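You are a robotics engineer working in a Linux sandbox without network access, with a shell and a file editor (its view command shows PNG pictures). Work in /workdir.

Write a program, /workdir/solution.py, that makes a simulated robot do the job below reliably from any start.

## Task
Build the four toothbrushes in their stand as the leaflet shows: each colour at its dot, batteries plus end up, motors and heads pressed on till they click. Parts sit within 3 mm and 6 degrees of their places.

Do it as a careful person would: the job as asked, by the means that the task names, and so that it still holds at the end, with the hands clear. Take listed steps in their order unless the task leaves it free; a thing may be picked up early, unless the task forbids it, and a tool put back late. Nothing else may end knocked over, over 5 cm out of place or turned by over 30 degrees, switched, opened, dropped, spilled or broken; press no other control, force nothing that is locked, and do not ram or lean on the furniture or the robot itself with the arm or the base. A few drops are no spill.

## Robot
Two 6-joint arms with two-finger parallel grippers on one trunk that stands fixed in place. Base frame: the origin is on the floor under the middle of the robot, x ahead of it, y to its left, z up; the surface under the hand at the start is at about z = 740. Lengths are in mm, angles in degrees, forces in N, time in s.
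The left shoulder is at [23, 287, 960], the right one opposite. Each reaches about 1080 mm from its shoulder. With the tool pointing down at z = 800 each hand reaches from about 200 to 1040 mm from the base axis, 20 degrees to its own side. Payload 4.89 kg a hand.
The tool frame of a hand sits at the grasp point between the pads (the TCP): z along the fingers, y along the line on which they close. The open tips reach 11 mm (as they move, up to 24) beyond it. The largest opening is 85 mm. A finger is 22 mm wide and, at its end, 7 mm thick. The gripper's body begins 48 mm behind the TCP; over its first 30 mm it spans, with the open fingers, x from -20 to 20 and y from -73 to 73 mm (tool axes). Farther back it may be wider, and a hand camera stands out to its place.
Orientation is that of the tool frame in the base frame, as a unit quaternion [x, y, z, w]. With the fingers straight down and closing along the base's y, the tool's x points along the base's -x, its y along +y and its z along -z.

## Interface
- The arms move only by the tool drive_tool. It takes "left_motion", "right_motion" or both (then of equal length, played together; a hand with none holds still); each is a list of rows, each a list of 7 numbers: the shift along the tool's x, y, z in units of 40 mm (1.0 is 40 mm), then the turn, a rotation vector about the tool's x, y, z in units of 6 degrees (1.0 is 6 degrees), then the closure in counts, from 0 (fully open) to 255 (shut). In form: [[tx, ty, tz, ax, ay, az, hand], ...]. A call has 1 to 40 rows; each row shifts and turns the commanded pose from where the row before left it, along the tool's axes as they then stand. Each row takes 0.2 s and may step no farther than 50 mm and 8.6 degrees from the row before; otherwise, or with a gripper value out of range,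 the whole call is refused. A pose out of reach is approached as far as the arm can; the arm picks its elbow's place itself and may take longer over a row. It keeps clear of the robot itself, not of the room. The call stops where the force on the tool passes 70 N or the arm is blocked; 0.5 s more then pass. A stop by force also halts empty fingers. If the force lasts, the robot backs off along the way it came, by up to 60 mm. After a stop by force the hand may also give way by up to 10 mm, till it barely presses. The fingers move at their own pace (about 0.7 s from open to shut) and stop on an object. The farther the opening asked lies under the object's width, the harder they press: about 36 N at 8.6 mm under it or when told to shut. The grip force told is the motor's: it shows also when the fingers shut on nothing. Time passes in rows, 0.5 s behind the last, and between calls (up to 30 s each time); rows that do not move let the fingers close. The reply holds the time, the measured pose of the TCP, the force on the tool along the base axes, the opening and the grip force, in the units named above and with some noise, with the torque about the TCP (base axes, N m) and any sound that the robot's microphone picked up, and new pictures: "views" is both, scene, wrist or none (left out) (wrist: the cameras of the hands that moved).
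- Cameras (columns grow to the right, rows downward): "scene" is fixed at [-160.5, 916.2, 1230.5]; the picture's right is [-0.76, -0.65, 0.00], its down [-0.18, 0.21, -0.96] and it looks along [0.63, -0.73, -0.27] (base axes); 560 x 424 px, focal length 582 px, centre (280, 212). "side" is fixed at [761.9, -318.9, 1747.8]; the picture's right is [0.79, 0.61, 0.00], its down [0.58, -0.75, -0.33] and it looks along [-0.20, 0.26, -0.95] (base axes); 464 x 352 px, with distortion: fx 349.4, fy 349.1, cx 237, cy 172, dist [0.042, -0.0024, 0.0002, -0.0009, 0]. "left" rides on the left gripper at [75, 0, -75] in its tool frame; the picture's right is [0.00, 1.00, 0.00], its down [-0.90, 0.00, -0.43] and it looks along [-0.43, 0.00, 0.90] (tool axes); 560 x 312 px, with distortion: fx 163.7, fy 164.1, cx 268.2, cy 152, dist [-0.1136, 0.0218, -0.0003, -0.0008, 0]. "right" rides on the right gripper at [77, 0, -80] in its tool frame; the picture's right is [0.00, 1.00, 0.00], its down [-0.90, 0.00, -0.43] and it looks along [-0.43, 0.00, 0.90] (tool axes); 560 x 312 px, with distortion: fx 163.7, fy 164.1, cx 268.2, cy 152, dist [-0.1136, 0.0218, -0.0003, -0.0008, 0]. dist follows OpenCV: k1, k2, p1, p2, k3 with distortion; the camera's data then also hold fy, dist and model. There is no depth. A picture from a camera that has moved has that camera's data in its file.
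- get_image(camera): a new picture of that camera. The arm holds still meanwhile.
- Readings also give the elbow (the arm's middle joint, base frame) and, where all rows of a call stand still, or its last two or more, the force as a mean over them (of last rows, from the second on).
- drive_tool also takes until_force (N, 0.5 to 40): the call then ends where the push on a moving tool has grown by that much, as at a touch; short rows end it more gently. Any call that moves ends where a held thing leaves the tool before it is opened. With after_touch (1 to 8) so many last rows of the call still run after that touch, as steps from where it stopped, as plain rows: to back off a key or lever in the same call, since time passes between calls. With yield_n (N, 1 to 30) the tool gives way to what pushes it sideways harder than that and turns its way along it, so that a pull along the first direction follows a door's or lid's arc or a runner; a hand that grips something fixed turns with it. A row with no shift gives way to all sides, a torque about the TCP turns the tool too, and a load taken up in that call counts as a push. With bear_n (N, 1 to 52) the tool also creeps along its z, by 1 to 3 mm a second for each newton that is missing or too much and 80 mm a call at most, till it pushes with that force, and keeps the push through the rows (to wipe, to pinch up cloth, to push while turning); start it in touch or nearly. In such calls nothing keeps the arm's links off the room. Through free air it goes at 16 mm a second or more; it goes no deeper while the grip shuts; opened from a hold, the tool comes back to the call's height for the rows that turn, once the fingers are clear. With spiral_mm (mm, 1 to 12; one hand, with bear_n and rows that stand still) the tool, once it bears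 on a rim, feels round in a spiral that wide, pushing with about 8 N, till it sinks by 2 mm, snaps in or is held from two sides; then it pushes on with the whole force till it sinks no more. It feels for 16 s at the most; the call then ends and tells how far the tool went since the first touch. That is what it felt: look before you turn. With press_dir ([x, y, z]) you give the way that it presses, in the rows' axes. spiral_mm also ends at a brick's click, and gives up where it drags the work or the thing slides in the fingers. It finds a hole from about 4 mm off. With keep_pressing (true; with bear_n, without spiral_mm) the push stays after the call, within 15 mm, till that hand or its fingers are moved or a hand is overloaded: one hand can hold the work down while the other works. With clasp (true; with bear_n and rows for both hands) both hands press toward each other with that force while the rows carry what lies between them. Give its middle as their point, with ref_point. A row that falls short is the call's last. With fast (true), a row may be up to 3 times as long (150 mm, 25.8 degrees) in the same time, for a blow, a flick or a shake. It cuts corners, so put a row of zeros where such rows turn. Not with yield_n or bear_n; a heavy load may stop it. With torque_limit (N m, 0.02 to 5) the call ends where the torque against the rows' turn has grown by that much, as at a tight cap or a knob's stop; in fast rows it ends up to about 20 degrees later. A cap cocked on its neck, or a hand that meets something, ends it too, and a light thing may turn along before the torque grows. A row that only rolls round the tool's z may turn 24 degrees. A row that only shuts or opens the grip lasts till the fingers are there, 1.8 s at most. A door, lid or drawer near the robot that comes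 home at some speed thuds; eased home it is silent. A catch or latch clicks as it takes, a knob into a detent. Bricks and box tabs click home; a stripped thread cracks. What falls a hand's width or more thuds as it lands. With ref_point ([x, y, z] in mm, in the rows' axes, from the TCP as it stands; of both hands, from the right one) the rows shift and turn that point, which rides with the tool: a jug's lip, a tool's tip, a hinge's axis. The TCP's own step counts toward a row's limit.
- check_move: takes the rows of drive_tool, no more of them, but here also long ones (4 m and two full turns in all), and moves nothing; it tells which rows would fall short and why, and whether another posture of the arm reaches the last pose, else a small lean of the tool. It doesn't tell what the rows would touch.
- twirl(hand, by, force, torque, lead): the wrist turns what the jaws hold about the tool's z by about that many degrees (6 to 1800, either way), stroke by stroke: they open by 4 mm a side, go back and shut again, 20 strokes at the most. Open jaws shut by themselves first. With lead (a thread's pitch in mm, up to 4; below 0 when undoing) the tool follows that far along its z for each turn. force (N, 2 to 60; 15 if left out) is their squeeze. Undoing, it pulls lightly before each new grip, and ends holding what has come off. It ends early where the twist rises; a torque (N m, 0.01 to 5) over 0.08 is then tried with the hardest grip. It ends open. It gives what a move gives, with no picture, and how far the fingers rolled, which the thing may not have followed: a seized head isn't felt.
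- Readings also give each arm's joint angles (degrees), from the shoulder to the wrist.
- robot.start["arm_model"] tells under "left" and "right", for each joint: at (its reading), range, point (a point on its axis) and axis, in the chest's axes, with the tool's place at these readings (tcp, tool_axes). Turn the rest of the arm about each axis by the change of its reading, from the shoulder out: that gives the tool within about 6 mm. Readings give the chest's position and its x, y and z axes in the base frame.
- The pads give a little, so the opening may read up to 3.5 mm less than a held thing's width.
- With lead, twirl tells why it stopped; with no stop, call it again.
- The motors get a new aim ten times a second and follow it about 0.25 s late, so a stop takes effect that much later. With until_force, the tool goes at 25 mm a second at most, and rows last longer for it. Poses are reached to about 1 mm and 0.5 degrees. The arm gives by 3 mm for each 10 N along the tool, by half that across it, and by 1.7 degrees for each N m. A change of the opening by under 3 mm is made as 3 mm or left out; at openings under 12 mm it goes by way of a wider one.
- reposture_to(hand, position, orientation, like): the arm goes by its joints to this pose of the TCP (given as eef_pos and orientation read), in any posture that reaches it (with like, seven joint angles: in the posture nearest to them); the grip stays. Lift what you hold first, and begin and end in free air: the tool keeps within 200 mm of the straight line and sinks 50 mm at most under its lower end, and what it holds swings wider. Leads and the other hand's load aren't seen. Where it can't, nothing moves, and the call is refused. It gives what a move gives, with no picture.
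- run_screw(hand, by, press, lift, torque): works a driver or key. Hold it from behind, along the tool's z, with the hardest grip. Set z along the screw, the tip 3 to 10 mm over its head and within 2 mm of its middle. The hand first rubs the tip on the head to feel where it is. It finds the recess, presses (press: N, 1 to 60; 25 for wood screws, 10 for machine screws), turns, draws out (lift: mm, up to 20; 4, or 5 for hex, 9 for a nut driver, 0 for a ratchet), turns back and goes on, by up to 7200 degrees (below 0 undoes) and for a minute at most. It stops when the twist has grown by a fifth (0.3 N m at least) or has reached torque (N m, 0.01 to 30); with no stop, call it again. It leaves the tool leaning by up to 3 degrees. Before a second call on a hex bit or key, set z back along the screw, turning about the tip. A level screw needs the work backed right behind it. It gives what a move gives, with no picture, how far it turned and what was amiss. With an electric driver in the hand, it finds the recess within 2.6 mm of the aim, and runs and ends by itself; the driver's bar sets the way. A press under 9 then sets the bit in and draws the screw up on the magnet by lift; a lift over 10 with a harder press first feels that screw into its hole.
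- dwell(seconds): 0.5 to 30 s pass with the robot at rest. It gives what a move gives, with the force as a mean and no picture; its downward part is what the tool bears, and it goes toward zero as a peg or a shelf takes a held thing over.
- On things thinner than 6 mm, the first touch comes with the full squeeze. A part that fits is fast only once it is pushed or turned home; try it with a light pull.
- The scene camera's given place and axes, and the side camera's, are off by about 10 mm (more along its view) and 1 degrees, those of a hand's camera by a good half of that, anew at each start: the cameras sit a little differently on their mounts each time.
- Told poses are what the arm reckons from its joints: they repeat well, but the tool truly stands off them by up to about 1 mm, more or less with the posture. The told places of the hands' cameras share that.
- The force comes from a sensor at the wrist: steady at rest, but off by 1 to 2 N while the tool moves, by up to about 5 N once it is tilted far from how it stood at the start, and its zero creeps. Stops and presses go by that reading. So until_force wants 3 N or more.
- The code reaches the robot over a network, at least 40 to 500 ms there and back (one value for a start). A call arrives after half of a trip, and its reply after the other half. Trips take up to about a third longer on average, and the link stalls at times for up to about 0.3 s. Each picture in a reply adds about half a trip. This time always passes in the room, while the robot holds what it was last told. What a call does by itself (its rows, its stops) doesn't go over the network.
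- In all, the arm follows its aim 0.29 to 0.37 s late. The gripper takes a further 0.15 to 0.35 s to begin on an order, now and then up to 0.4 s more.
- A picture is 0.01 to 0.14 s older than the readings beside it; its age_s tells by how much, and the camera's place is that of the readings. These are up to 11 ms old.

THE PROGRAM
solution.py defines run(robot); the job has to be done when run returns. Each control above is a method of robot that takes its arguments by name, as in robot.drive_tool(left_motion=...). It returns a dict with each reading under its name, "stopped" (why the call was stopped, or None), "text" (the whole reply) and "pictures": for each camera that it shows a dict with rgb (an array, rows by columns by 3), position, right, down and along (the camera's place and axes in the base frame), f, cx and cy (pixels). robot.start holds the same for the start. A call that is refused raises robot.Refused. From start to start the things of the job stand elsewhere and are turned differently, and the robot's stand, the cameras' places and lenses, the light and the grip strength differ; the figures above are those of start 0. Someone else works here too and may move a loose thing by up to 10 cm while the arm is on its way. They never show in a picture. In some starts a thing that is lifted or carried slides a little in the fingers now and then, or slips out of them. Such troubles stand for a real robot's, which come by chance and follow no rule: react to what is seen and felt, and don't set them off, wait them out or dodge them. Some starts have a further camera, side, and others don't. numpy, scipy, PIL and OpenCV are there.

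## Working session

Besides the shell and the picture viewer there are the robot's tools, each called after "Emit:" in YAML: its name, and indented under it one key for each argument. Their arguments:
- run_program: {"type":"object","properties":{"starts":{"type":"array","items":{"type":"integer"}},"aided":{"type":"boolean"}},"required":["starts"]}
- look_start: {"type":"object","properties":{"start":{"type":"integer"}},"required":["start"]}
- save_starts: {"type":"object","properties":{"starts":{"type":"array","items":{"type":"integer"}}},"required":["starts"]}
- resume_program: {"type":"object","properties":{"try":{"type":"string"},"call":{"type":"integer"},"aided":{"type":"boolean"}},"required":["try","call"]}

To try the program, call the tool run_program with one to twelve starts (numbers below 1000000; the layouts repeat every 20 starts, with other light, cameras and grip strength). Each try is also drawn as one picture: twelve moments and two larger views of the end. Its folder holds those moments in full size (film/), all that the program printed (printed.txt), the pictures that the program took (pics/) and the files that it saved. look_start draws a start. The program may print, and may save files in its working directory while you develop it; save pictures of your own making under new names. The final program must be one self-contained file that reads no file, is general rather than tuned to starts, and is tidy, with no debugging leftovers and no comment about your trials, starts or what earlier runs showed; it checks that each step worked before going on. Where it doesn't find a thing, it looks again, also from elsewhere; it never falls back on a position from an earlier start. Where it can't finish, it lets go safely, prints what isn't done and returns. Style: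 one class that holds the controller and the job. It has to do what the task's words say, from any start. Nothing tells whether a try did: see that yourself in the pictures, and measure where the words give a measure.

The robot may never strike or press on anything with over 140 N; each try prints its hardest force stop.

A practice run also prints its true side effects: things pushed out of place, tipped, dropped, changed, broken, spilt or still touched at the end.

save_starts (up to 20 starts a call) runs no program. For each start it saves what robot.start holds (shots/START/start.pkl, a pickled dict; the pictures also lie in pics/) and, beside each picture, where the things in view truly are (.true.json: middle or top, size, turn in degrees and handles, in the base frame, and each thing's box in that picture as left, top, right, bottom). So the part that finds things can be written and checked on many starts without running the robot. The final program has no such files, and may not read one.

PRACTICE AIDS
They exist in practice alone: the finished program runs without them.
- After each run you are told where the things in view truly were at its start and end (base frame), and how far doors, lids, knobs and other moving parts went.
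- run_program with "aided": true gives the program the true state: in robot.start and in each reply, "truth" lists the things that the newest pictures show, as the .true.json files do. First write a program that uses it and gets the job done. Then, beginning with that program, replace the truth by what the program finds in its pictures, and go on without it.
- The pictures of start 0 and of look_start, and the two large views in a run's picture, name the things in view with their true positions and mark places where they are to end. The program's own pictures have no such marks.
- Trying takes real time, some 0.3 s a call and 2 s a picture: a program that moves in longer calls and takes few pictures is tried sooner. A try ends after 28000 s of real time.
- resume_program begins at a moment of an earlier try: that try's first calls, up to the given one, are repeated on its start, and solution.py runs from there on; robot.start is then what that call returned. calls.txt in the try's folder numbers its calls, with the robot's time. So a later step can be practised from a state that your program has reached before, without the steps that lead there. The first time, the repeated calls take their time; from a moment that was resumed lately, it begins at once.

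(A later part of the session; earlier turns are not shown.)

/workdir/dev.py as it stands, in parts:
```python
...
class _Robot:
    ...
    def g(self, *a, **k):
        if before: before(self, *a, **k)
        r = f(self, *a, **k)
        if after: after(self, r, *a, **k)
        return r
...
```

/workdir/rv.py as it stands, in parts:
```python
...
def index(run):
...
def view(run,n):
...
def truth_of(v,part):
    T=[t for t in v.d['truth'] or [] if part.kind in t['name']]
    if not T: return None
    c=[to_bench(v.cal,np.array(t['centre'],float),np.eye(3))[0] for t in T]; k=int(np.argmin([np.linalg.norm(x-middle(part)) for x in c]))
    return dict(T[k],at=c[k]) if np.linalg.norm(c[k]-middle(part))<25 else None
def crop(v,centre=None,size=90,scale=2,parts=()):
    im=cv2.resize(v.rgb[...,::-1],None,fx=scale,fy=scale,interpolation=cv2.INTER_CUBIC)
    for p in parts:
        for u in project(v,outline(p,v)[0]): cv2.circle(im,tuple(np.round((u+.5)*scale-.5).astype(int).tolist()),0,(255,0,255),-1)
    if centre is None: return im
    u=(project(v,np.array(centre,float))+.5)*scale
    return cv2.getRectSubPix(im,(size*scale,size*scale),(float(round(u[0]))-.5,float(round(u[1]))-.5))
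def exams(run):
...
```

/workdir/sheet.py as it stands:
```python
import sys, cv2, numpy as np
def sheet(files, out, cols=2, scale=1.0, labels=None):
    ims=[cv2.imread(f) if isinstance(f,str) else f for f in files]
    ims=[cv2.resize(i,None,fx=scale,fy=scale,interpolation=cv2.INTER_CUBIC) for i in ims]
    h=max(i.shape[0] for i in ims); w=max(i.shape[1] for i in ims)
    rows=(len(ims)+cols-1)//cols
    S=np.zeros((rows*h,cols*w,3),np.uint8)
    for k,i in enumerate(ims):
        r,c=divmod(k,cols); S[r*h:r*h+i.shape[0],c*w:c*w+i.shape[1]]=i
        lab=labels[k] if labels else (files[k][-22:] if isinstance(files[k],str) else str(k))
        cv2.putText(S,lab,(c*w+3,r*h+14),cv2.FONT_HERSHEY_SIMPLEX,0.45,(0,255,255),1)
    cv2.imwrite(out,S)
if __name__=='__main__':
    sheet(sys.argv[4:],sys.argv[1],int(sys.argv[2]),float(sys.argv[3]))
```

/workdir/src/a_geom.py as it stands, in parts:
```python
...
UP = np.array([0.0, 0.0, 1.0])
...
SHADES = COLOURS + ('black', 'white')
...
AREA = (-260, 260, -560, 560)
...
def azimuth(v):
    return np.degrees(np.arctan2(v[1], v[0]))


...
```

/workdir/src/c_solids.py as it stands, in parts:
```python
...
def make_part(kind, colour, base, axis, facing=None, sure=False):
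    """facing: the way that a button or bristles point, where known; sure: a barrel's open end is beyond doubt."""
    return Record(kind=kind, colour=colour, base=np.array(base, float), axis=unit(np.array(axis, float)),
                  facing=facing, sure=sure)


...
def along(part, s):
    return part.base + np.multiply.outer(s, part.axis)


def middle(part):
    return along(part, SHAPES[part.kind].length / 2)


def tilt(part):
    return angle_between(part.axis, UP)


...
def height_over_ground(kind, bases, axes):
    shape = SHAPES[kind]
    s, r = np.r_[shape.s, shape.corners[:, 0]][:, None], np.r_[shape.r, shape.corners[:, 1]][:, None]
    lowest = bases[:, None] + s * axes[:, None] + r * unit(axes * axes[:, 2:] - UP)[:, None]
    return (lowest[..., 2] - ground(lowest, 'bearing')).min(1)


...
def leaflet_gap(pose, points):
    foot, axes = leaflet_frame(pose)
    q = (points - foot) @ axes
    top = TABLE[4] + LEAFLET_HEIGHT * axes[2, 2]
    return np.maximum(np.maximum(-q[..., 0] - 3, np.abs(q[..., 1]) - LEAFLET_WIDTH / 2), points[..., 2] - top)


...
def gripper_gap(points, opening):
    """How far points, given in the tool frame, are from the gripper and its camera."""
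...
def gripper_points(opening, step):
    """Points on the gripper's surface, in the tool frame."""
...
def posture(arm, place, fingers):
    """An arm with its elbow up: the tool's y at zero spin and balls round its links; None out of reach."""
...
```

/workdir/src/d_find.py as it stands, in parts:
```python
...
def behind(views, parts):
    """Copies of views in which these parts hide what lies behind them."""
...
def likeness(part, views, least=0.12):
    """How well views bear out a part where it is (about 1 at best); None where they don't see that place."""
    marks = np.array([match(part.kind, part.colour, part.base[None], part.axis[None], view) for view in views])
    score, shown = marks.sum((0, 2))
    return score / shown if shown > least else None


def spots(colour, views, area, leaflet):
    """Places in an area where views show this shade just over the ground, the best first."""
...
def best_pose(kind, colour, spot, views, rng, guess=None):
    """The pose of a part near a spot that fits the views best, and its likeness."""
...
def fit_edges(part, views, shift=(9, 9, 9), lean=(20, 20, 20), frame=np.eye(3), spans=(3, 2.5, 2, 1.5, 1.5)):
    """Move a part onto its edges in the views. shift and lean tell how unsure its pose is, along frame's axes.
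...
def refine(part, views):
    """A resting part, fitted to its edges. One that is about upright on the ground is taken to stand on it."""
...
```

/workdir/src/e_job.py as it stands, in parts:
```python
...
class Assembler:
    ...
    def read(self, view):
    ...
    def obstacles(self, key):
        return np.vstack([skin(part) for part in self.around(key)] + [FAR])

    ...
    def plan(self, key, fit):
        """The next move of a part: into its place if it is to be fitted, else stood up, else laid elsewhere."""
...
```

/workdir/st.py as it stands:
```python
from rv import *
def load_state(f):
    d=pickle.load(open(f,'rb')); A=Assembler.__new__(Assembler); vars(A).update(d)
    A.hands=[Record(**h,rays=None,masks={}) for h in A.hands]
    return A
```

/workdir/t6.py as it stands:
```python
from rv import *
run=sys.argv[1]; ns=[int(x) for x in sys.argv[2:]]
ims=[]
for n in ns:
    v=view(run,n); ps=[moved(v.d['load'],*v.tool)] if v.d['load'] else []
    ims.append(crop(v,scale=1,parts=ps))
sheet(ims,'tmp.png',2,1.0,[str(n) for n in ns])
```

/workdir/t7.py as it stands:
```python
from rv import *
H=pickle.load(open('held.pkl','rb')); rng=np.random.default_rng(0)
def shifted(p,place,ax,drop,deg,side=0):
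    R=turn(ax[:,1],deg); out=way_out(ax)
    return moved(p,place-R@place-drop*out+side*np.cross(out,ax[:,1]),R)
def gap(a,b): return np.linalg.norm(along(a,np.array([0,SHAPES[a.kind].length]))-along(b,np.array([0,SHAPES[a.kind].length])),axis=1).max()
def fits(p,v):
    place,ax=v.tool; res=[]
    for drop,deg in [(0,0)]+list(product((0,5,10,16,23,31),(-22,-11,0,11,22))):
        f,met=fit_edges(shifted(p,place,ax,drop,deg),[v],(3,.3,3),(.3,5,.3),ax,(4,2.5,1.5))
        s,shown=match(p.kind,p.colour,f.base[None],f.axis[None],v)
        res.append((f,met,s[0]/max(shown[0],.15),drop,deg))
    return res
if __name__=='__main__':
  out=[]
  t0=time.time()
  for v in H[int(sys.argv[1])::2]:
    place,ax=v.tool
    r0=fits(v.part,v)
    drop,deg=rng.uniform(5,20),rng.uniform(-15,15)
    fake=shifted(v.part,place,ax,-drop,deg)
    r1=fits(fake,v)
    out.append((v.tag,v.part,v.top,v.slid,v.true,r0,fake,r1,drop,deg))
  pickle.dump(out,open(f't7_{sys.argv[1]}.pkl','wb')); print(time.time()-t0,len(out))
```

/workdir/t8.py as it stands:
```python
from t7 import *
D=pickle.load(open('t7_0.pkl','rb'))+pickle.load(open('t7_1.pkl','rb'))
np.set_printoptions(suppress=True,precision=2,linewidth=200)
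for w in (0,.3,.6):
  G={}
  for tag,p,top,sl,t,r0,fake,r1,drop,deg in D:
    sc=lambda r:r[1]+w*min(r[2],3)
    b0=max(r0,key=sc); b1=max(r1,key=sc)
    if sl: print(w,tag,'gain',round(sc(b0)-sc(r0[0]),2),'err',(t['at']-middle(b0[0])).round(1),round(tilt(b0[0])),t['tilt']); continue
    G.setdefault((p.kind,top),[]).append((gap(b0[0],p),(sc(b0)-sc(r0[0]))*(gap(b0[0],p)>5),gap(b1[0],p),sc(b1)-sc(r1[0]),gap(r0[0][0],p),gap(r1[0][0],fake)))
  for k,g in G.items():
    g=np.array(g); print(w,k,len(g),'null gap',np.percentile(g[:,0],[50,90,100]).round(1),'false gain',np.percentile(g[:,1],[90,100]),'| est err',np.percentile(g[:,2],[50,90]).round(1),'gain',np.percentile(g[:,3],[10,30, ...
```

```bash
cd /workdir && sed -i "s/(t\['at'\]-middle(b0\[0\])).round(1),round(tilt(b0\[0\])),t\['tilt'\])/(middle(b0[0])-middle(p)).round(1),round(tilt(b0[0])))/" t8.py && python3 t8.py | grep -v "209/4[23][73]"
```

```text
0 203/527 gain 0.29 err [  0.4   0.2 -14. ] 101
0 209/422 gain 0.33 err [ -0.2   6.3 -10.4] 25
0 ('barrel', np.False_) 27 null gap [ 3.9  8.2 18.3] false gain [0.1  0.14] | est err [ 4.5 10.5] gain [0.17 0.21 0.27]
0 ('barrel', np.True_) 47 null gap [ 1.3  2.6 31.2] false gain [0.  0.1] | est err [1.7 4.7] gain [0.18 0.21 0.29]
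0 ('battery', np.True_) 47 null gap [ 4.3 18.3 31.4] false gain [0.09 0.12] | est err [12.6 29.2] gain [0.17 0.27 0.32]
0 ('motor', np.False_) 54 null gap [ 2.8 15.1 31.9] false gain [0.05 0.11] | est err [3.2 6.7] gain [0.15 0.25 0.3 ]
0 ('motor', np.True_) 68 null gap [ 1.3 37.8 38.9] false gain [0.02 0.18] | est err [ 2.  15.5] gain [0.16 0.23 0.27]
0 ('head', np.True_) 51 null gap [ 3.1 24.  28.3] false gain [0.23 0.43] | est err [ 5.9 19.2] gain [0.03 0.23 0.36]
0 ('battery', np.False_) 4 null gap [20.2 25.4 27.4] false gain [0.21 0.25] | est err [11.1 17.2] gain [0.24 0.27 0.29]
0 ('head', np.False_) 1 null gap [18.5 18.5 18.5] false gain [0.01 0.01] | est err [16.3 16.3] gain [0.37 0.37 0.37]
0.3 203/527 gain 0.77 err [  1.3   0.2 -15.4] 102
0.3 209/422 gain 0.53 err [ -0.2   6.3 -10.4] 25
0.3 ('barrel', np.False_) 27 null gap [ 4.9 12.3 18.3] false gain [0.11 0.14] | est err [ 3.3 11.2] gain [0.26 0.33 0.4 ]
0.3 ('barrel', np.True_) 47 null gap [ 1.3  2.7 33.5] false gain [0.   0.13] | est err [ 1.7 15.4] gain [0.25 0.33 0.39]
0.3 ('battery', np.True_) 47 null gap [ 4.8 20.2 25.4] false gain [0.09 0.14] | est err [ 4.5 16.5] gain [0.21 0.25 0.38]
0.3 ('motor', np.False_) 54 null gap [ 3.6 17.2 31.9] false gain [0.13 0.29] | est err [ 3.7 17.4] gain [0.24 0.33 0.43]
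0.3 ('motor', np.True_) 68 null gap [ 1.3  3.  37.8] false gain [0.   0.04] | est err [1.7 5.8] gain [0.37 0.58 0.66]
0.3 ('head', np.True_) 51 null gap [ 3.4 22.8 32.1] false gain [0.25 0.49] | est err [ 5.7 15.9] gain [0.07 0.37 0.5 ]
0.3 ('battery', np.False_) 4 null gap [1.6 3.6 4.3] false gain [0. 0.] | est err [2.9 9.1] gain [0.18 0.23 0.29]
0.3 ('head', np.False_) 1 null gap [18.5 18.5 18.5] false gain [0.01 0.01] | est err [16.3 16.3] gain [0.49 0.49 0.49]
0.6 203/527 gain 1.27 err [  1.3   0.2 -15.4] 102
0.6 209/422 gain 0.74 err [ -0.2   6.3 -10.4] 25
0.6 ('barrel', np.False_) 27 null gap [ 4.9 12.3 18.3] false gain [0.1  0.16] | est err [ 3.2 11.2] gain [0.32 0.41 0.49]
0.6 ('barrel', np.True_) 47 null gap [ 1.5 26.2 33.8] false gain [0.01 0.19] | est err [ 2.  18.3] gain [0.31 0.42 0.49]
0.6 ('battery', np.True_) 47 null gap [ 5.2 24.  26. ] false gain [0.15 0.27] | est err [ 5.1 18.9] gain [0.22 0.3  0.41]
0.6 ('motor', np.False_) 54 null gap [ 4.4 24.9 30.8] false gain [0.28 0.49] | est err [ 4.6 27.9] gain [0.28 0.44 0.63]
0.6 ('motor', np.True_) 68 null gap [ 1.4  4.9 14.8] false gain [0.   0.11] | est err [2.1 8.1] gain [0.59 0.91 1.08]
0.6 ('head', np.True_) 51 null gap [ 4.2 22.8 35.9] false gain [0.3  0.55] | est err [ 5.  15.9] gain [0.11 0.44 0.65]
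0.6 ('battery', np.False_) 4 null gap [1.6 3.6 4.3] false gain [0. 0.] | est err [2.9 9.1] gain [0.27 0.34 0.45]
0.6 ('head', np.False_) 1 null gap [18.5 18.5 18.5] false gain [0. 0.] | est err [16.3 16.3] gain [0.6 0.6 0.6]
```

```bash
cd /workdir && python3 - <<'EOF'
import re,glob,numpy as np
wrap=lambda a:(a+180)%360-180
R={}
for f in sorted(glob.glob('runs/014*/log.txt')):
    for l in open(f):
        m=re.search(r'examined (motor|head)/\w+ \w+ \[([\d, ]+)\] \S+ m\(\S+,([-\d.]+)\) t0.0 f([-\d.]+).*yaw([-\d.]+)',l)
        if m: R.setdefault((m[1],float(m[3])>100),[]).append((wrap(float(m[4])-float(m[5])+90),wrap(float(m[5])+90),m[2].count(',')+1))
for k,r in R.items():
    r=np.array(r); print(k,len(r),'meas err',r[:,0].mean().round(1),r[:,0].std().round(1),np.abs(r[:,0]).max().round(1),'true',*( (r[:,1].mean().round(1),r[:,1].std().round(1)) if k[1] else ()),'looks',np.bincount(r[:,2].astype(int)))
EOF
L=runs/014_start203/log.txt; grep -B3 "in the way of the fingers" $L | grep -v "last look" | cut -c1-170 | head -20; n=$(grep -n "does not go in" $L | head -1 | cut -d: -f1); sed -n "$((n-26)),$((n))p" $L | grep -v steer| cut -c1-170
```

```text
('motor', False) 31 meas err 0.9 1.1 3.3 true looks [ 0  0 15  6  8  1  1]
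('motor', True) 31 meas err -0.5 1.1 3.2 true -0.7 1.6 looks [ 0  0 31]
('head', False) 34 meas err 4.5 25.4 150.1 true looks [ 0  0 32  1  0  0  1]
('head', True) 10 meas err 2.1 3.8 7.4 true -0.3 0.5 looks [0 0 0 0 1 7 2]
[500 t1020 r1346]   guarded False F(-0.1,-0.8,-0.1) w40.3 tcp(94.3,-304.4,73.0)
[502 t1024 r1351]   guarded True F(0.3,-1.3,0.9) w40.3 tcp(94.8,-303.4,38.2)
[502 t1024 r1351]  SETBACK something is in the way of the fingers
--
[510 t1044 r1376]   guarded False F(-0.3,-0.6,0.3) w40.0 tcp(93.9,-304.7,73.4)
[512 t1048 r1382]   guarded True F(-0.1,-0.3,0.6) w40.0 tcp(94.0,-303.4,39.1)
[512 t1048 r1382]  SETBACK something is in the way of the fingers
--
[592 t1222 r1629]   guarded False F(-0.2,-0.3,0.0) w40.0 tcp(94.0,-302.1,71.0)
[594 t1225 r1634]   guarded True F(0.1,-1.0,1.1) w40.0 tcp(94.1,-303.6,38.4)
[594 t1225 r1634]  SETBACK something is in the way of the fingers
--
[602 t1250 r1659]   guarded False F(-0.6,-0.6,0.4) w39.6 tcp(93.6,-303.0,73.0)
[604 t1253 r1663]   guarded True F(-0.1,-1.0,0.7) w39.6 tcp(93.9,-303.2,39.6)
[604 t1253 r1663]  SETBACK something is in the way of the fingers
--
[612 t1278 r1688]   guarded False F(-0.5,-1.0,-0.1) w40.3 tcp(93.5,-303.8,72.6)
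[614 t1281 r1693]   guarded True F(0.2,-0.5,0.8) w40.3 tcp(93.7,-303.3,39.3)
[614 t1281 r1693]  SETBACK something is in the way of the fingers
--
[741 t1554 r2033] == advance head/red
[745 t1565 r2043]   locate True d(0.9,0.4,0.0) met0.99 like0.84 
[745 t1565 r2043]  examined head/red right [743, 745] hea:r m(-107.8,-315.1,37.8) t0.0 f-179.9  | true d(-2.9,0.3,0.9) t0 yaw-90.0
[745 t1565 r2043]  plan left m-1.9 slant0 roll-0 down0 open20 gap3.5 {'yaw': 0.0, 'cost': 0.0}
[747 t1572 r2049]   off aim F(0.4,0.7,-0.2) w84.7 tcp(-317.8,-580.0,309.2)
[750 t1581 r2056]   guarded False F(-0.6,0.5,0.0) w20.0 tcp(-107.9,-315.4,112.9)
[751 t1581 r2057]   last look d(-1.1,0.4,-0.0) met0.92 like0.81  | true d(-3.7,0.3,-0.5) t0 yaw-90.0
[752 t1585 r2060]   guarded False F(-0.2,0.5,-0.9) w20.0 tcp(-108.0,-315.5,67.6)
[753 t1586 r2063]   grip 0 F(0.0,0.4,-0.5) w12.6 tcp(-108.0,-315.5,67.7)
[757 t1592 r2074]   load False hea:r m(0.0,90.4,216.1) t0.2 f179.9  | true d(-3.2,0.4,1.1) t3 yaw-90.0
[762 t1599 r2089]   guarded True F(-0.1,0.4,-0.1) w12.6 foot(0.57,89.78,147.00) t0.3
[763 t1617 r2133]   bear 7 {'spiral_mm': 4} F(-0.4,0.3,7.6) w12.6 foot(1.83,89.18,146.60) t0.5
[764 t1618 r2138]   bear 3  F(-0.3,0.1,3.7) w12.6 foot(1.20,89.38,146.60) t0.4
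[766 t1621 r2144]   off aim F(0.1,0.1,-0.3) w12.6 foot(0.76,89.79,159.50) t0.2
[769 t1623 r2150]   load False hea:r m(0.7,89.5,217.0) t0.2 f179.9  | true d(-2.9,1.3,0.2) t2 yaw-90.0
[774 t1630 r2164]   guarded True F(-0.2,0.5,0.7) w12.6 foot(-0.14,90.19,146.80) t0.2
[775 t1648 r2209]   bear 7 {'spiral_mm': 4} F(-0.6,0.2,7.6) w12.6 foot(1.03,91.25,146.50) t0.1
[776 t1650 r2214]   bear 3  F(-0.2,0.1,1.9) w12.6 foot(1.07,91.05,146.60) t0.2
[778 t1652 r2219]  SETBACK the red head does not go in
```

```bash
cd /workdir && L=runs/014_start203/log.txt; grep -E "examined motor/yellow|plan .*|grip 0" $L | grep -A2 "examined motor/yellow" | grep -v "^--" | cut -c1-175 | sed -n '1,2p;11,16p'; grep -h -A0 "spiral" runs/01[34]*/log.txt | sed -E 's/.*(w[0-9.]+) foot(\([^)]*\)).*/\1\2/' | tr '\n' ' '; echo; grep -B7 "fingers missed" runs/014_start212/log.txt | cut -c1-170; python3 t6.py 014_start203 501 496 498 511
```

```text
[498 t1011 r1336]  examined motor/yellow right [496, 498] mot:y m(93.6,-300.1,11.9) t89.6 a95  | true d(-1.2,-0.7,0.7) t91 yaw8.0
[498 t1011 r1336]  plan right m-0.4 slant40 roll-0 down50 open40 gap4.7 {'upright': True, 'spot': '(-120,0,0)', 'yaw': 0.0, 'cost': 0.0}
[610 t1268 r1680]  plan right m-0.1 slant40 roll0 down49 open40 gap4.8 {'upright': True, 'spot': '(-120,20,0)', 'yaw': 0.0, 'cost': 0.0}
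[620 t1292 r1706]  examined motor/yellow right [618, 620] mot:y m(93.0,-300.1,12.0) t89.5 a96  | true d(-0.7,-0.7,0.6) t91 yaw8.0
[620 t1292 r1706]  plan right m0.0 slant40 roll0 down50 open40 gap4.7 {'upright': True, 'spot': '(-140,-20,0)', 'yaw': 0.0, 'cost': 0.0}
[630 t1314 r1732]  examined motor/yellow right [628, 630] mot:y m(92.9,-300.0,11.9) t89.5 a96  | true d(-0.5,-0.8,0.7) t91 yaw8.0
[630 t1314 r1732]  plan right m0.0 slant40 roll14 down51 open40 gap7.7 {'upright': True, 'spot': '(-100,20,0)', 'yaw': 0.0, 'cost': 0.0}
[635 t1329 r1747]   grip 0 F(-0.1,-1.2,0.4) w24.1 tcp(97.5,-307.7,27.3)
w12.6(1.83,89.18,146.60) -- w12.6(1.03,91.25,146.50) -- w12.5(2.27,90.81,146.70) -- w12.5(0.94,90.78,146.80) 
[561 t1307 r1784]  examined head/yellow right [557, 559, 561] hea:y m(-119.7,-0.2,37.7) t0.0 f-29.9  | true d(-1.1,0.2,0.1) t0 yaw-90.0
[561 t1307 r1784]  plan right m-0.4 slant0 roll0 down0 open28 gap13.1 {'yaw': 0.0, 'cost': 0.0}
[563 t1312 r1788]   guarded False F(0.6,-0.3,0.3) w28.4 tcp(-119.8,-0.6,111.9)
[564 t1312 r1789]   last look d(-0.2,-0.2,0.0) met0.98 like0.74  | true d(-1.1,0.2,0.1) t0 yaw-90.0
[565 t1316 r1792]   guarded False F(-0.1,0.1,0.5) w28.4 tcp(-119.3,-0.4,67.4)
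[566 t1318 r1795]   grip 0 F(0.1,0.6,0.5) w15.5 tcp(-119.3,-0.4,67.4)
[567 t1320 r1799]   grip 28 F(-0.1,0.4,0.7) w28.4 tcp(-119.3,-0.4,67.5)
[567 t1320 r1799]  SETBACK the fingers missed the yellow head
```

View /workdir/tmp.png

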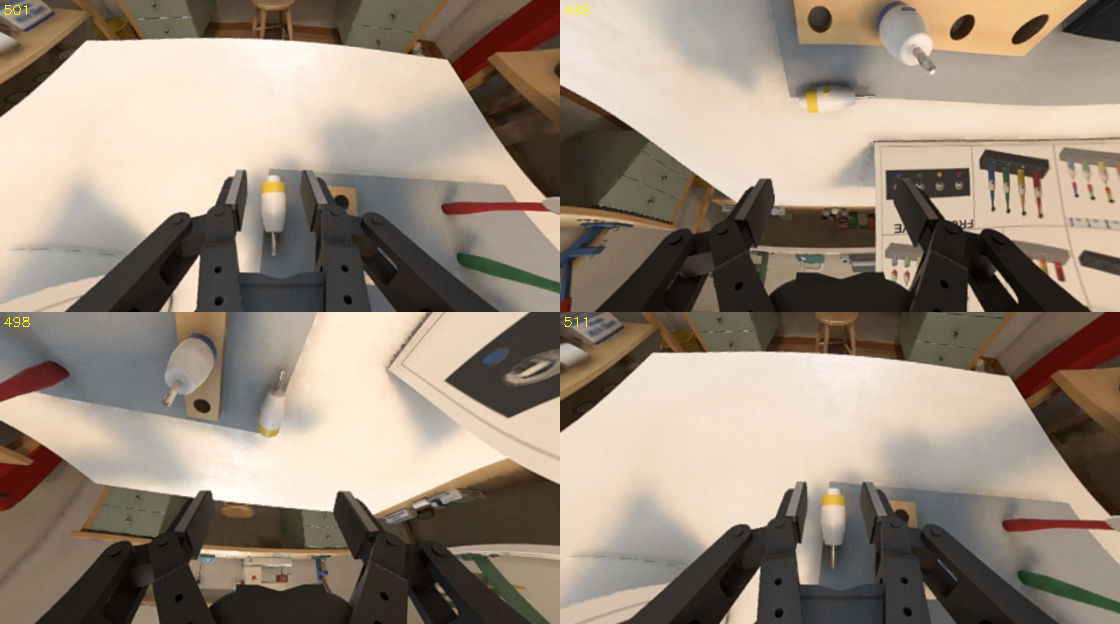

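```bash
cd /workdir && grep -E "examined head/yellow|plan " runs/014_start212/log.txt | grep -A1 "examined head/yellow" | grep -v "^--" | cut -c1-175 | head -4; grep -B12 "does not go in" runs/014_start209/log.txt | grep -E "load|guarded" | cut -c1-150;  grep -E "examined head/red|plan |last look" runs/014_start209/log.txt | grep -A2 "examined head/red" | head -3 | cut -c1-150
```

```text
[515 t1189 r1647]  examined head/yellow right [505, 507, 509, 511, 513, 515] hea:y m(-108.0,-165.0,37.7) t0.0  | true d(-1.7,-0.0,0.1) t0 yaw-90.0
[515 t1189 r1647]  plan right m-0.4 slant40 roll-0 down40 open28 gap3.4 {'upright': True, 'spot': '(-120,0,0)', 'yaw': 0.0, 'cost': 0.0}
[542 t1259 r1728]  examined head/yellow right [531, 533, 535, 537, 539, 542] hea:y m(-119.8,0.1,37.7) t0.0  | true d(-1.0,-0.1,0.1) t0 yaw-90.0
[542 t1259 r1729]  plan right m-0.0 slant0 roll-0 down0 open28 gap43.4 {'upright': True, 'spot': '(-120,0,0)', 'yaw': 0.0, 'cost': 0.0}
[1002 t2020 r2428]   guarded True F(-0.4,-1.4,0.9) w12.5 foot(0.84,90.45,147.00) t0.1
[1009 t2045 r2489]   load False hea:r m(0.3,90.0,214.4) t0.0 f-180.0  | true d(-1.0,1.4,0.8) t2 yaw-90.0
[1014 t2052 r2503]   guarded True F(-0.9,-1.2,0.9) w12.5 foot(0.31,90.55,147.10) t0.0
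[987 t1994 r2392]  examined head/red right [985, 987] hea:r m(-108.1,-315.1,37.8) t0.0 f179.5  | true d(-1.5,-0.5,0.4) t0 yaw-90.0
[987 t1994 r2392]  plan right m-0.9 slant0 roll-0 down0 open20 gap3.5 {'yaw': 0.0, 'cost': 0.0}
[990 t2000 r2398]   last look d(-0.0,0.1,-0.0) met0.90 like0.76  | true d(-1.5,-0.5,0.4) t0 yaw-90.0
```

```bash
cd /workdir && cat > t4.py <<'EOF'
from st import *
A=load_state('runs/014_start203/state_614.pkl')
key=('motor','yellow'); A.whim=0; P=A.plan(key,True); h=P.hand
print(P.place.round(),P.axes[:,2].round(2),A.leaflet.round(1))
for up in (0,11):
  pts=P.place+up*UP+gripper_points(40,8)@P.axes.T; g=leaflet_gap(A.leaflet,pts); k=g.argmin()
  s=posture(h.arm,P.place+up*UP,P.axes[:,2])
  print(up,'leaflet',g.min().round(1),gripper_points(40,8)[k].round(),pts[k].round(),'balls',(leaflet_gap(A.leaflet,s.balls)-46).round(),'parts',gripper_gap((A.obstacles(key)-P.place-up*UP)@P.axes,40).min().round(1))
ims=[]
for run,ns in (('014_start212',(505,507,531,533,535,557,559,561)),('014_start202',None)):
    ex=[e for e in exams(run) if e.key[0]=='head']
    if ns is None: ns=[n for e in ex if e.part.base[2]>100 for n in e.ns][:8]
    for n in ns:
        e=[e for e in ex if n in e.ns][0]; v=view(run,n); t=truth_of(v,e.part)
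        im=crop(v,along(e.part,69),36,4)
        sh=Record(**{**vars(v),'rgb':np.repeat((v.shades[...,SHADES.index(e.part.colour)].astype(int)+100).astype(np.uint8)[...,None],3,2)})
        cv2.putText(im,f"{n} {wrap(t['yaw']-90-azimuth(v.p-e.part.base)):.0f}",(2,12),0,.45,(0,0,255))
        ims.append(np.vstack([im,crop(sh,along(e.part,69),36,4)]))
cv2.imwrite('tmp.png',np.vstack([np.hstack(ims[:8]),np.hstack(ims[8:16])]))
EOF
python3 t4.py
```

```text
Traceback (most recent call last):
  File "/workdir/t4.py", line 2, in <module>
    A=load_state('runs/014_start203/state_614.pkl')
  File "/workdir/st.py", line 3, in load_state
    d=pickle.load(open(f,'rb')); A=Assembler.__new__(Assembler); vars(A).update(d)
                  ~~~~^^^^^^^^
FileNotFoundError: [Errno 2] No such file or directory: 'runs/014_start203/state_614.pkl'
```

```bash
cd /workdir && s=$(ls runs/014_start203 | grep -E "state_(60|61)" | head -1); sed -i "s/state_614.pkl/$s/" t4.py && python3 t4.py && echo ok
```

```text
[  94. -303.   28.] [ 0.06 -0.76 -0.64] [178.  -27.7   1.7]
0 leaflet 51.7 [-40. -68. -81.] [ 154. -210.   49.] balls [118. 128. 138. 180. 232. 224. 216. 208. 200. 192. 251. 306. 360. 415.] parts 60.0
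11 leaflet 56.9 [-40. -68. -81.] [ 154. -210.   60.] balls [123. 133. 143. 185. 237. 229. 221. 213. 205. 197. 256. 311. 365. 420.] parts 67.4
ok
```

View /workdir/tmp.png

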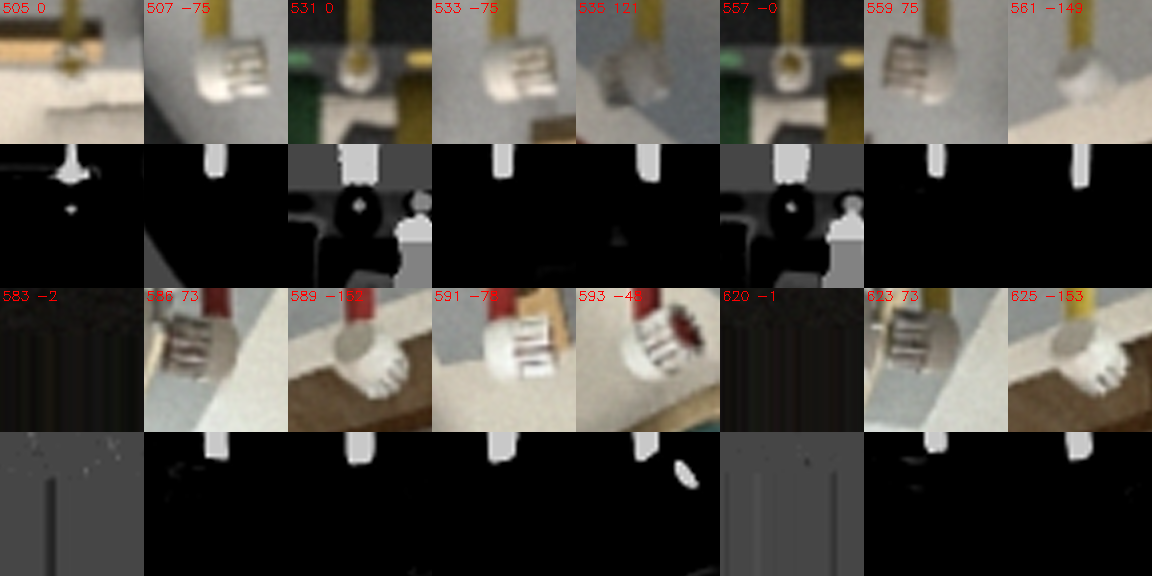

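```bash
cd /workdir && for r in 203 209 217 220; do echo "-- $r"; grep -E "^\[[0-9]+ [^]]*\]    battery|LOSE battery|pick_out \[\('battery|examined battery.*true d\([^)]*[0-9][0-9]\.|SETBACK.*battery cannot" runs/014_start$r/log.txt | sed -E "s/^\[([0-9]+)[^]]*\] +/\1 /; s/\), \('(motor|head).*//; s/battery\///g; s/bat:b //g" | cut -c1-120 | tr '\n' ';'; echo; done
```

```text
-- 203
57 red m(-229.5,-136.1,-4.8) t90.5 a177;57 yellow m(-125.2,-120.8,24.5) t0.0;57 green m(-159.8,374.2,12.5) t0.0;57 blue m(-45.1,-1.3,9.5) t75.9 a98;305 LOSE blue (-42.1,-32.2,3.6) examine;311 pick_out [('blue', 'm(-57.5,-3.0,35.5) t67.8 a102')];315 examined blue left [313, 315] m(-40.6,-26.3,-1.0) t107.1 a-85  | true d(40.1,-3.8,47.2) t0 yaw52.0;315 SETBACK the blue battery cannot be taken as it lies;319 LOSE blue (-40.6,-26.3,-1.0) examine;325 pick_out [('blue', 'm(-43.8,-17.7,5.0) t112.6 a72')];329 LOSE blue (-43.8,-17.7,5.0) examine;335 pick_out [('blue', 'm(-41.0,-95.9,0.9) t61.5 a-101')];339 LOSE blue (-41.0,-95.9,0.9) examine;345 pick_out [('blue', 'm(-50.6,-94.0,16.5) t95.4 a87')];349 examined blue left [347, 349] m(-42.8,-90.8,4.7) t91.7 a89  | true d(42.2,60.6,41.5) t0 yaw52.0;374 LOSE blue (-42.8,-90.8,4.7) examine;380 pick_out [('blue', 'm(-42.2,-101.2,4.8) t64.6 a-102')];384 LOSE blue (-42.2,-101.2,4.8) examine;390 pick_out [('blue', 'm(-41.3,5.6,2.9) t90.0 a90')];396 LOSE blue (-41.3,5.6,2.9) examine;402 pick_out [('blue', 'None')];434 pick_out [('blue', 'm(-15.1,394.8,12.5) t0.0';
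-- 209
63 red m(-175.1,-23.8,24.5) t0.0;63 yellow m(-78.3,254.1,24.5) t0.0;63 green m(-65.1,366.1,12.5) t0.0;63 blue m(-10.7,-123.5,3.1) t111.8 a-176;167 LOSE blue (-10.7,-123.5,3.1) review;167 pick_out [('blue', 'm(-1.5,-126.6,8.1) t87.4 a179')];251 examined blue right [249, 251] m(-10.5,-124.8,6.7) t74.6 a180  | true d(11.8,94.3,40.5) t0 yaw-172.0;251 SETBACK the blue battery cannot be taken as it lies;255 LOSE blue (-10.5,-124.8,6.7) examine;261 pick_out [('blue', 'None')];296 pick_out [('blue', 'm(4.8,403.1,12.5) t0.0';
-- 217
63 red m(-78.0,-94.0,24.5) t0.0;63 yellow m(-80.1,185.3,24.5) t0.0;63 green m(-150.1,309.4,24.5) t0.0;63 blue m(9.0,-121.9,12.4) t89.6 a-0;169 LOSE yellow (-80.1,185.3,24.5) review;169 pick_out [('yellow', 'm(27.1,120.6,6.0) t95.9 a-94')];219 LOSE yellow (28.8,119.7,6.8) review;219 pick_out [('yellow', 'm(-79.7,184.8,24.5) t0.0')];324 LOSE blue (7.7,-119.0,4.1) examine;330 pick_out [('blue', 'None')];364 pick_out [('blue', 'm(102.2,376.6,12.5) t0.0';
-- 220
63 red m(-72.1,158.2,24.5) t0.0;63 yellow m(-178.0,56.2,24.5) t0.0;63 green m(-174.0,-11.9,24.5) t0.0;63 blue m(-4.7,363.2,12.5) t0.0;318 LOSE green (-44.5,-51.1,6.1) examine;325 pick_out [('green', 'm(-54.2,-33.6,29.2) t61.4 a-106')];329 examined green right [327, 329] m(-49.1,-12.0,12.9) t93.1 a-88  | true d(50.2,41.4,33.4) t0 yaw121.0;329 SETBACK the green battery cannot be taken as it lies;335 LOSE green (-49.1,-12.0,12.9) examine;341 pick_out [('green', 'None')];376 pick_out [('green', 'm(-5.1,363.2,12.5) t0.0';
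```

```bash
cd /workdir && cat > t9.py <<'EOF'
from rv import *
rng=np.random.default_rng(0)
for run,real in (('014_start203',(-15,395,12)),('014_start209',(5,403,12)),('014_start217',(102,376,12))):
    D=index(run); ns=[n for n,d in D.items() if d['why']=='sweep' and n<70]; V=[view(run,n) for n in ns]
    first=[d for d in D.values() if d['why']=='look'][0]; parts=first['parts']; leaflet=first['leaflet']
    known=[p for k,p in parts.items() if k!=('battery','blue')]
    W=behind(V,known); S=spots('black',W,AREA,leaflet)
    print(run,len(S),S[:9,:2].astype(int).tolist())
    p=make_part('battery','black',np.array(real)-24.5*UP,UP); near=sorted(W,key=lambda v:np.linalg.norm(v.p-middle(p)))[:7]
    q=refine(p,near); print('  real like',likeness(q,near),'met',fit_edges(q,near,spans=(1.5,))[1])
    for s in S[:9]:
        b,m=best_pose('battery','black',s,W,rng)
        if b:
            near=sorted(W,key=lambda v:np.linalg.norm(v.p-middle(b)))[:7]; q=refine(b,near)
            print('  ',middle(q).round(),round(tilt(q)),round(m,2),round(likeness(q,near) or -9,2),round(fit_edges(q,near,spans=(1.5,))[1],2),height_over_ground('battery',q.base[None],q.axis[None]).round(),end=';')
    print()
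EOF
python3 t9.py
```

```text
014_start203 5 [[-14, 397], [169, 25], [16, -128], [16, 127], [-50, 1]]
  real like 0.3278877378843245 met 0.8809523809523809
   [-16. 395.  13.] 0 0.19 0.33 0.88 [0.];   [169.  49.   1.] 75 0.15 2.01 0.51 [-0.];   [   1. -123.   14.] 84 0.16 0.24 0.61 [-28.];   [  2. 124.  17.] 62 0.14 0.58 0.55 [-33.];   [-48.  15.  15.] 93 0.24 0.38 0.63 [6.];
014_start209 4 [[4, 403], [16, -128], [-8, -128], [16, 136]]
  real like 0.33070175418836056 met 0.8272921108742004
   [  5. 403.  13.] 0 0.18 0.33 0.83 [0.];   [  -8. -123.    4.] 68 0.16 0.4 0.63 [-36.];   [  -9. -123.    5.] 67 0.19 0.52 0.55 [-38.];   [  5. 121.   9.] 78 0.08 0.5 0.84 [-36.];
014_start217 3 [[100, 376], [-17, -128], [19, -128]]
  real like 0.0511360691532222 met 0.8333333333333334
   [102. 376.  13.] 0 0.13 0.05 0.83 [0.];   [   1. -123.    5.] 69 0.17 0.17 0.54 [-36.];   [  -4. -128.   25.] 53 0.17 0.24 0.45 [-29.];
```

```bash
cd /workdir && python3 - <<'EOF'
import re,glob,numpy as np
for f in sorted(glob.glob('runs/01[34]*/log.txt')):
    L=open(f).read().split('\n'); o={'m':[],'h':[]}
    for i,l in enumerate(L):
        if '!! snap' in l:
            m=re.search(r'bear (\d+) .* w([\d.]+) foot\(.*,([-\d.]+)\)',L[i+1])
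            if m: o['m' if float(m[2])>18 else 'h'].append(f'{m[1]}N{float(m[3]):.1f}')
            else: o['h'].append('?'+L[i+1][20:60])
    print(f[14:17],' '.join(o['m']),'|',' '.join(o['h']))
EOF
grep -hE "locate True.*float64" runs/014*/log.txt | sed -E 's/np.float64\(([-0-9.]{4,5})[0-9e-]*\)/\1/g; s/^\[([0-9]+)[^]]*\].*like[-0-9.]+/\1/' | grep -vE "\((1|2)\.[0-9]+, None" | tr '\n' ' '; echo; sed -n 1,30p t_find.py | cut -c1-160
```

```text
200 17N74.6 24N74.7 24N74.5 | 24N127.4 24N127.2 31N126.5
201 31N74.4 24N74.6 24N74.3 | 38N125.0 31N128.7 31N127.6
206 24N74.5 31N74.8 24N74.9 17N74.9 | 31N127.2 31N127.8 31N128.3 31N127.1
210 24N74.4 24N74.6 24N74.4 24N74.7 | 31N127.7 31N127.7 24N128.7
202 24N74.4 17N74.6 17N74.7 17N74.6 | 38N122.5 31N127.6 31N127.2 24N127.6
203 24N74.8 24N74.5 17N74.4 17N74.7 | 31N127.4 24N127.7 24N128.6 24N127.7
207 24N75.1 17N74.7 24N75.0 17N74.8 | 24N128.0 31N127.3 45N119.8 24N127.4
208 17N74.7 31N74.3 17N74.8 10N74.8 | 31N127.2 31N127.0 38N122.3 31N127.2
209 17N75.9 17N74.8 24N74.7 | 31N127.5 24N127.8 24N127.9
212 17N74.8 24N74.7 24N74.6 24N74.7 | 31N127.0 24N127.5 31N127.6 24N128.0
217 17N74.6 17N74.6 31N74.4 24N74.2 | 24N128.0 24N127.5 31N127.4 31N127.2
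220 17N74.7 17N74.9 24N74.4 24N74.7 | 24N128.5 24N128.1 31N127.7 31N127.6
146 (None, 0.309) 116 (None, -0.33) 134 (None, 0.094) 146 (None, 0.377) 164 (None, 0.056) 95 (0.883, None) 120 (0.651, None) 140 (None, -0.07) 174 (None, -0.05) 192 (0.643, None) 80 (0.538, None) 107 (None, -0.22) 125 (None, 0.329) 119 (None, 0.382) 
from offl import *
AREA=(-260,260,-560,560)
res={}
for n in map(int,sys.argv[1:]):
    rng=np.random.default_rng(0); t0=time.time()
    D,V,leaf,m=prep(n,rng); t1=time.time()
    S=[v for v in V if v.tag=='survey']; parts=[]; W=S; s=''
    for kind in ('barrel','head','motor','battery'):
        for colour in (COLOURS if kind!='battery' else ['black']*4):
            p=find_part(kind,colour,W,AREA,leaf,rng); mark=0
            if p is None: s+=f' {kind}{colour} NONE'; continue
            near=sorted(W,key=lambda v:np.linalg.norm(v.p-middle(p)))[:6]
            if kind=='barrel' and p.axis[2]<-.7: p=make_part(kind,colour,along(p,75),-p.axis)
            T=[t for t in D['things'] if kind in t['name']]; e=[np.linalg.norm(np.array(t['centre'])-D['O']-middle(p)) for t in T]; t=T[np.argmin(e)]
            dt=tilt(p)-t['tilt']; p.mark=mark; p.truth=t
            bad=min(e)>4 or abs(dt)>10; p.like=likeness(p,near) or -9; p.met=fit_edges(p,near,spans=(1.5,))[1]; p.bad=bad
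            if bad: s+=f' {kind[:3]}{colour[0]} {mark:.2f}/{p.like:.2f}/{p.met:.2f} !!{min(e):.0f},{dt:.0f} at {middle(p).round()}'
            parts.append(p); W=behind(W,[p])
    if s: print(n,s,flush=True)
    pickle.dump((leaf,parts),open(f'v/parts{n}.pkl','wb'))
```

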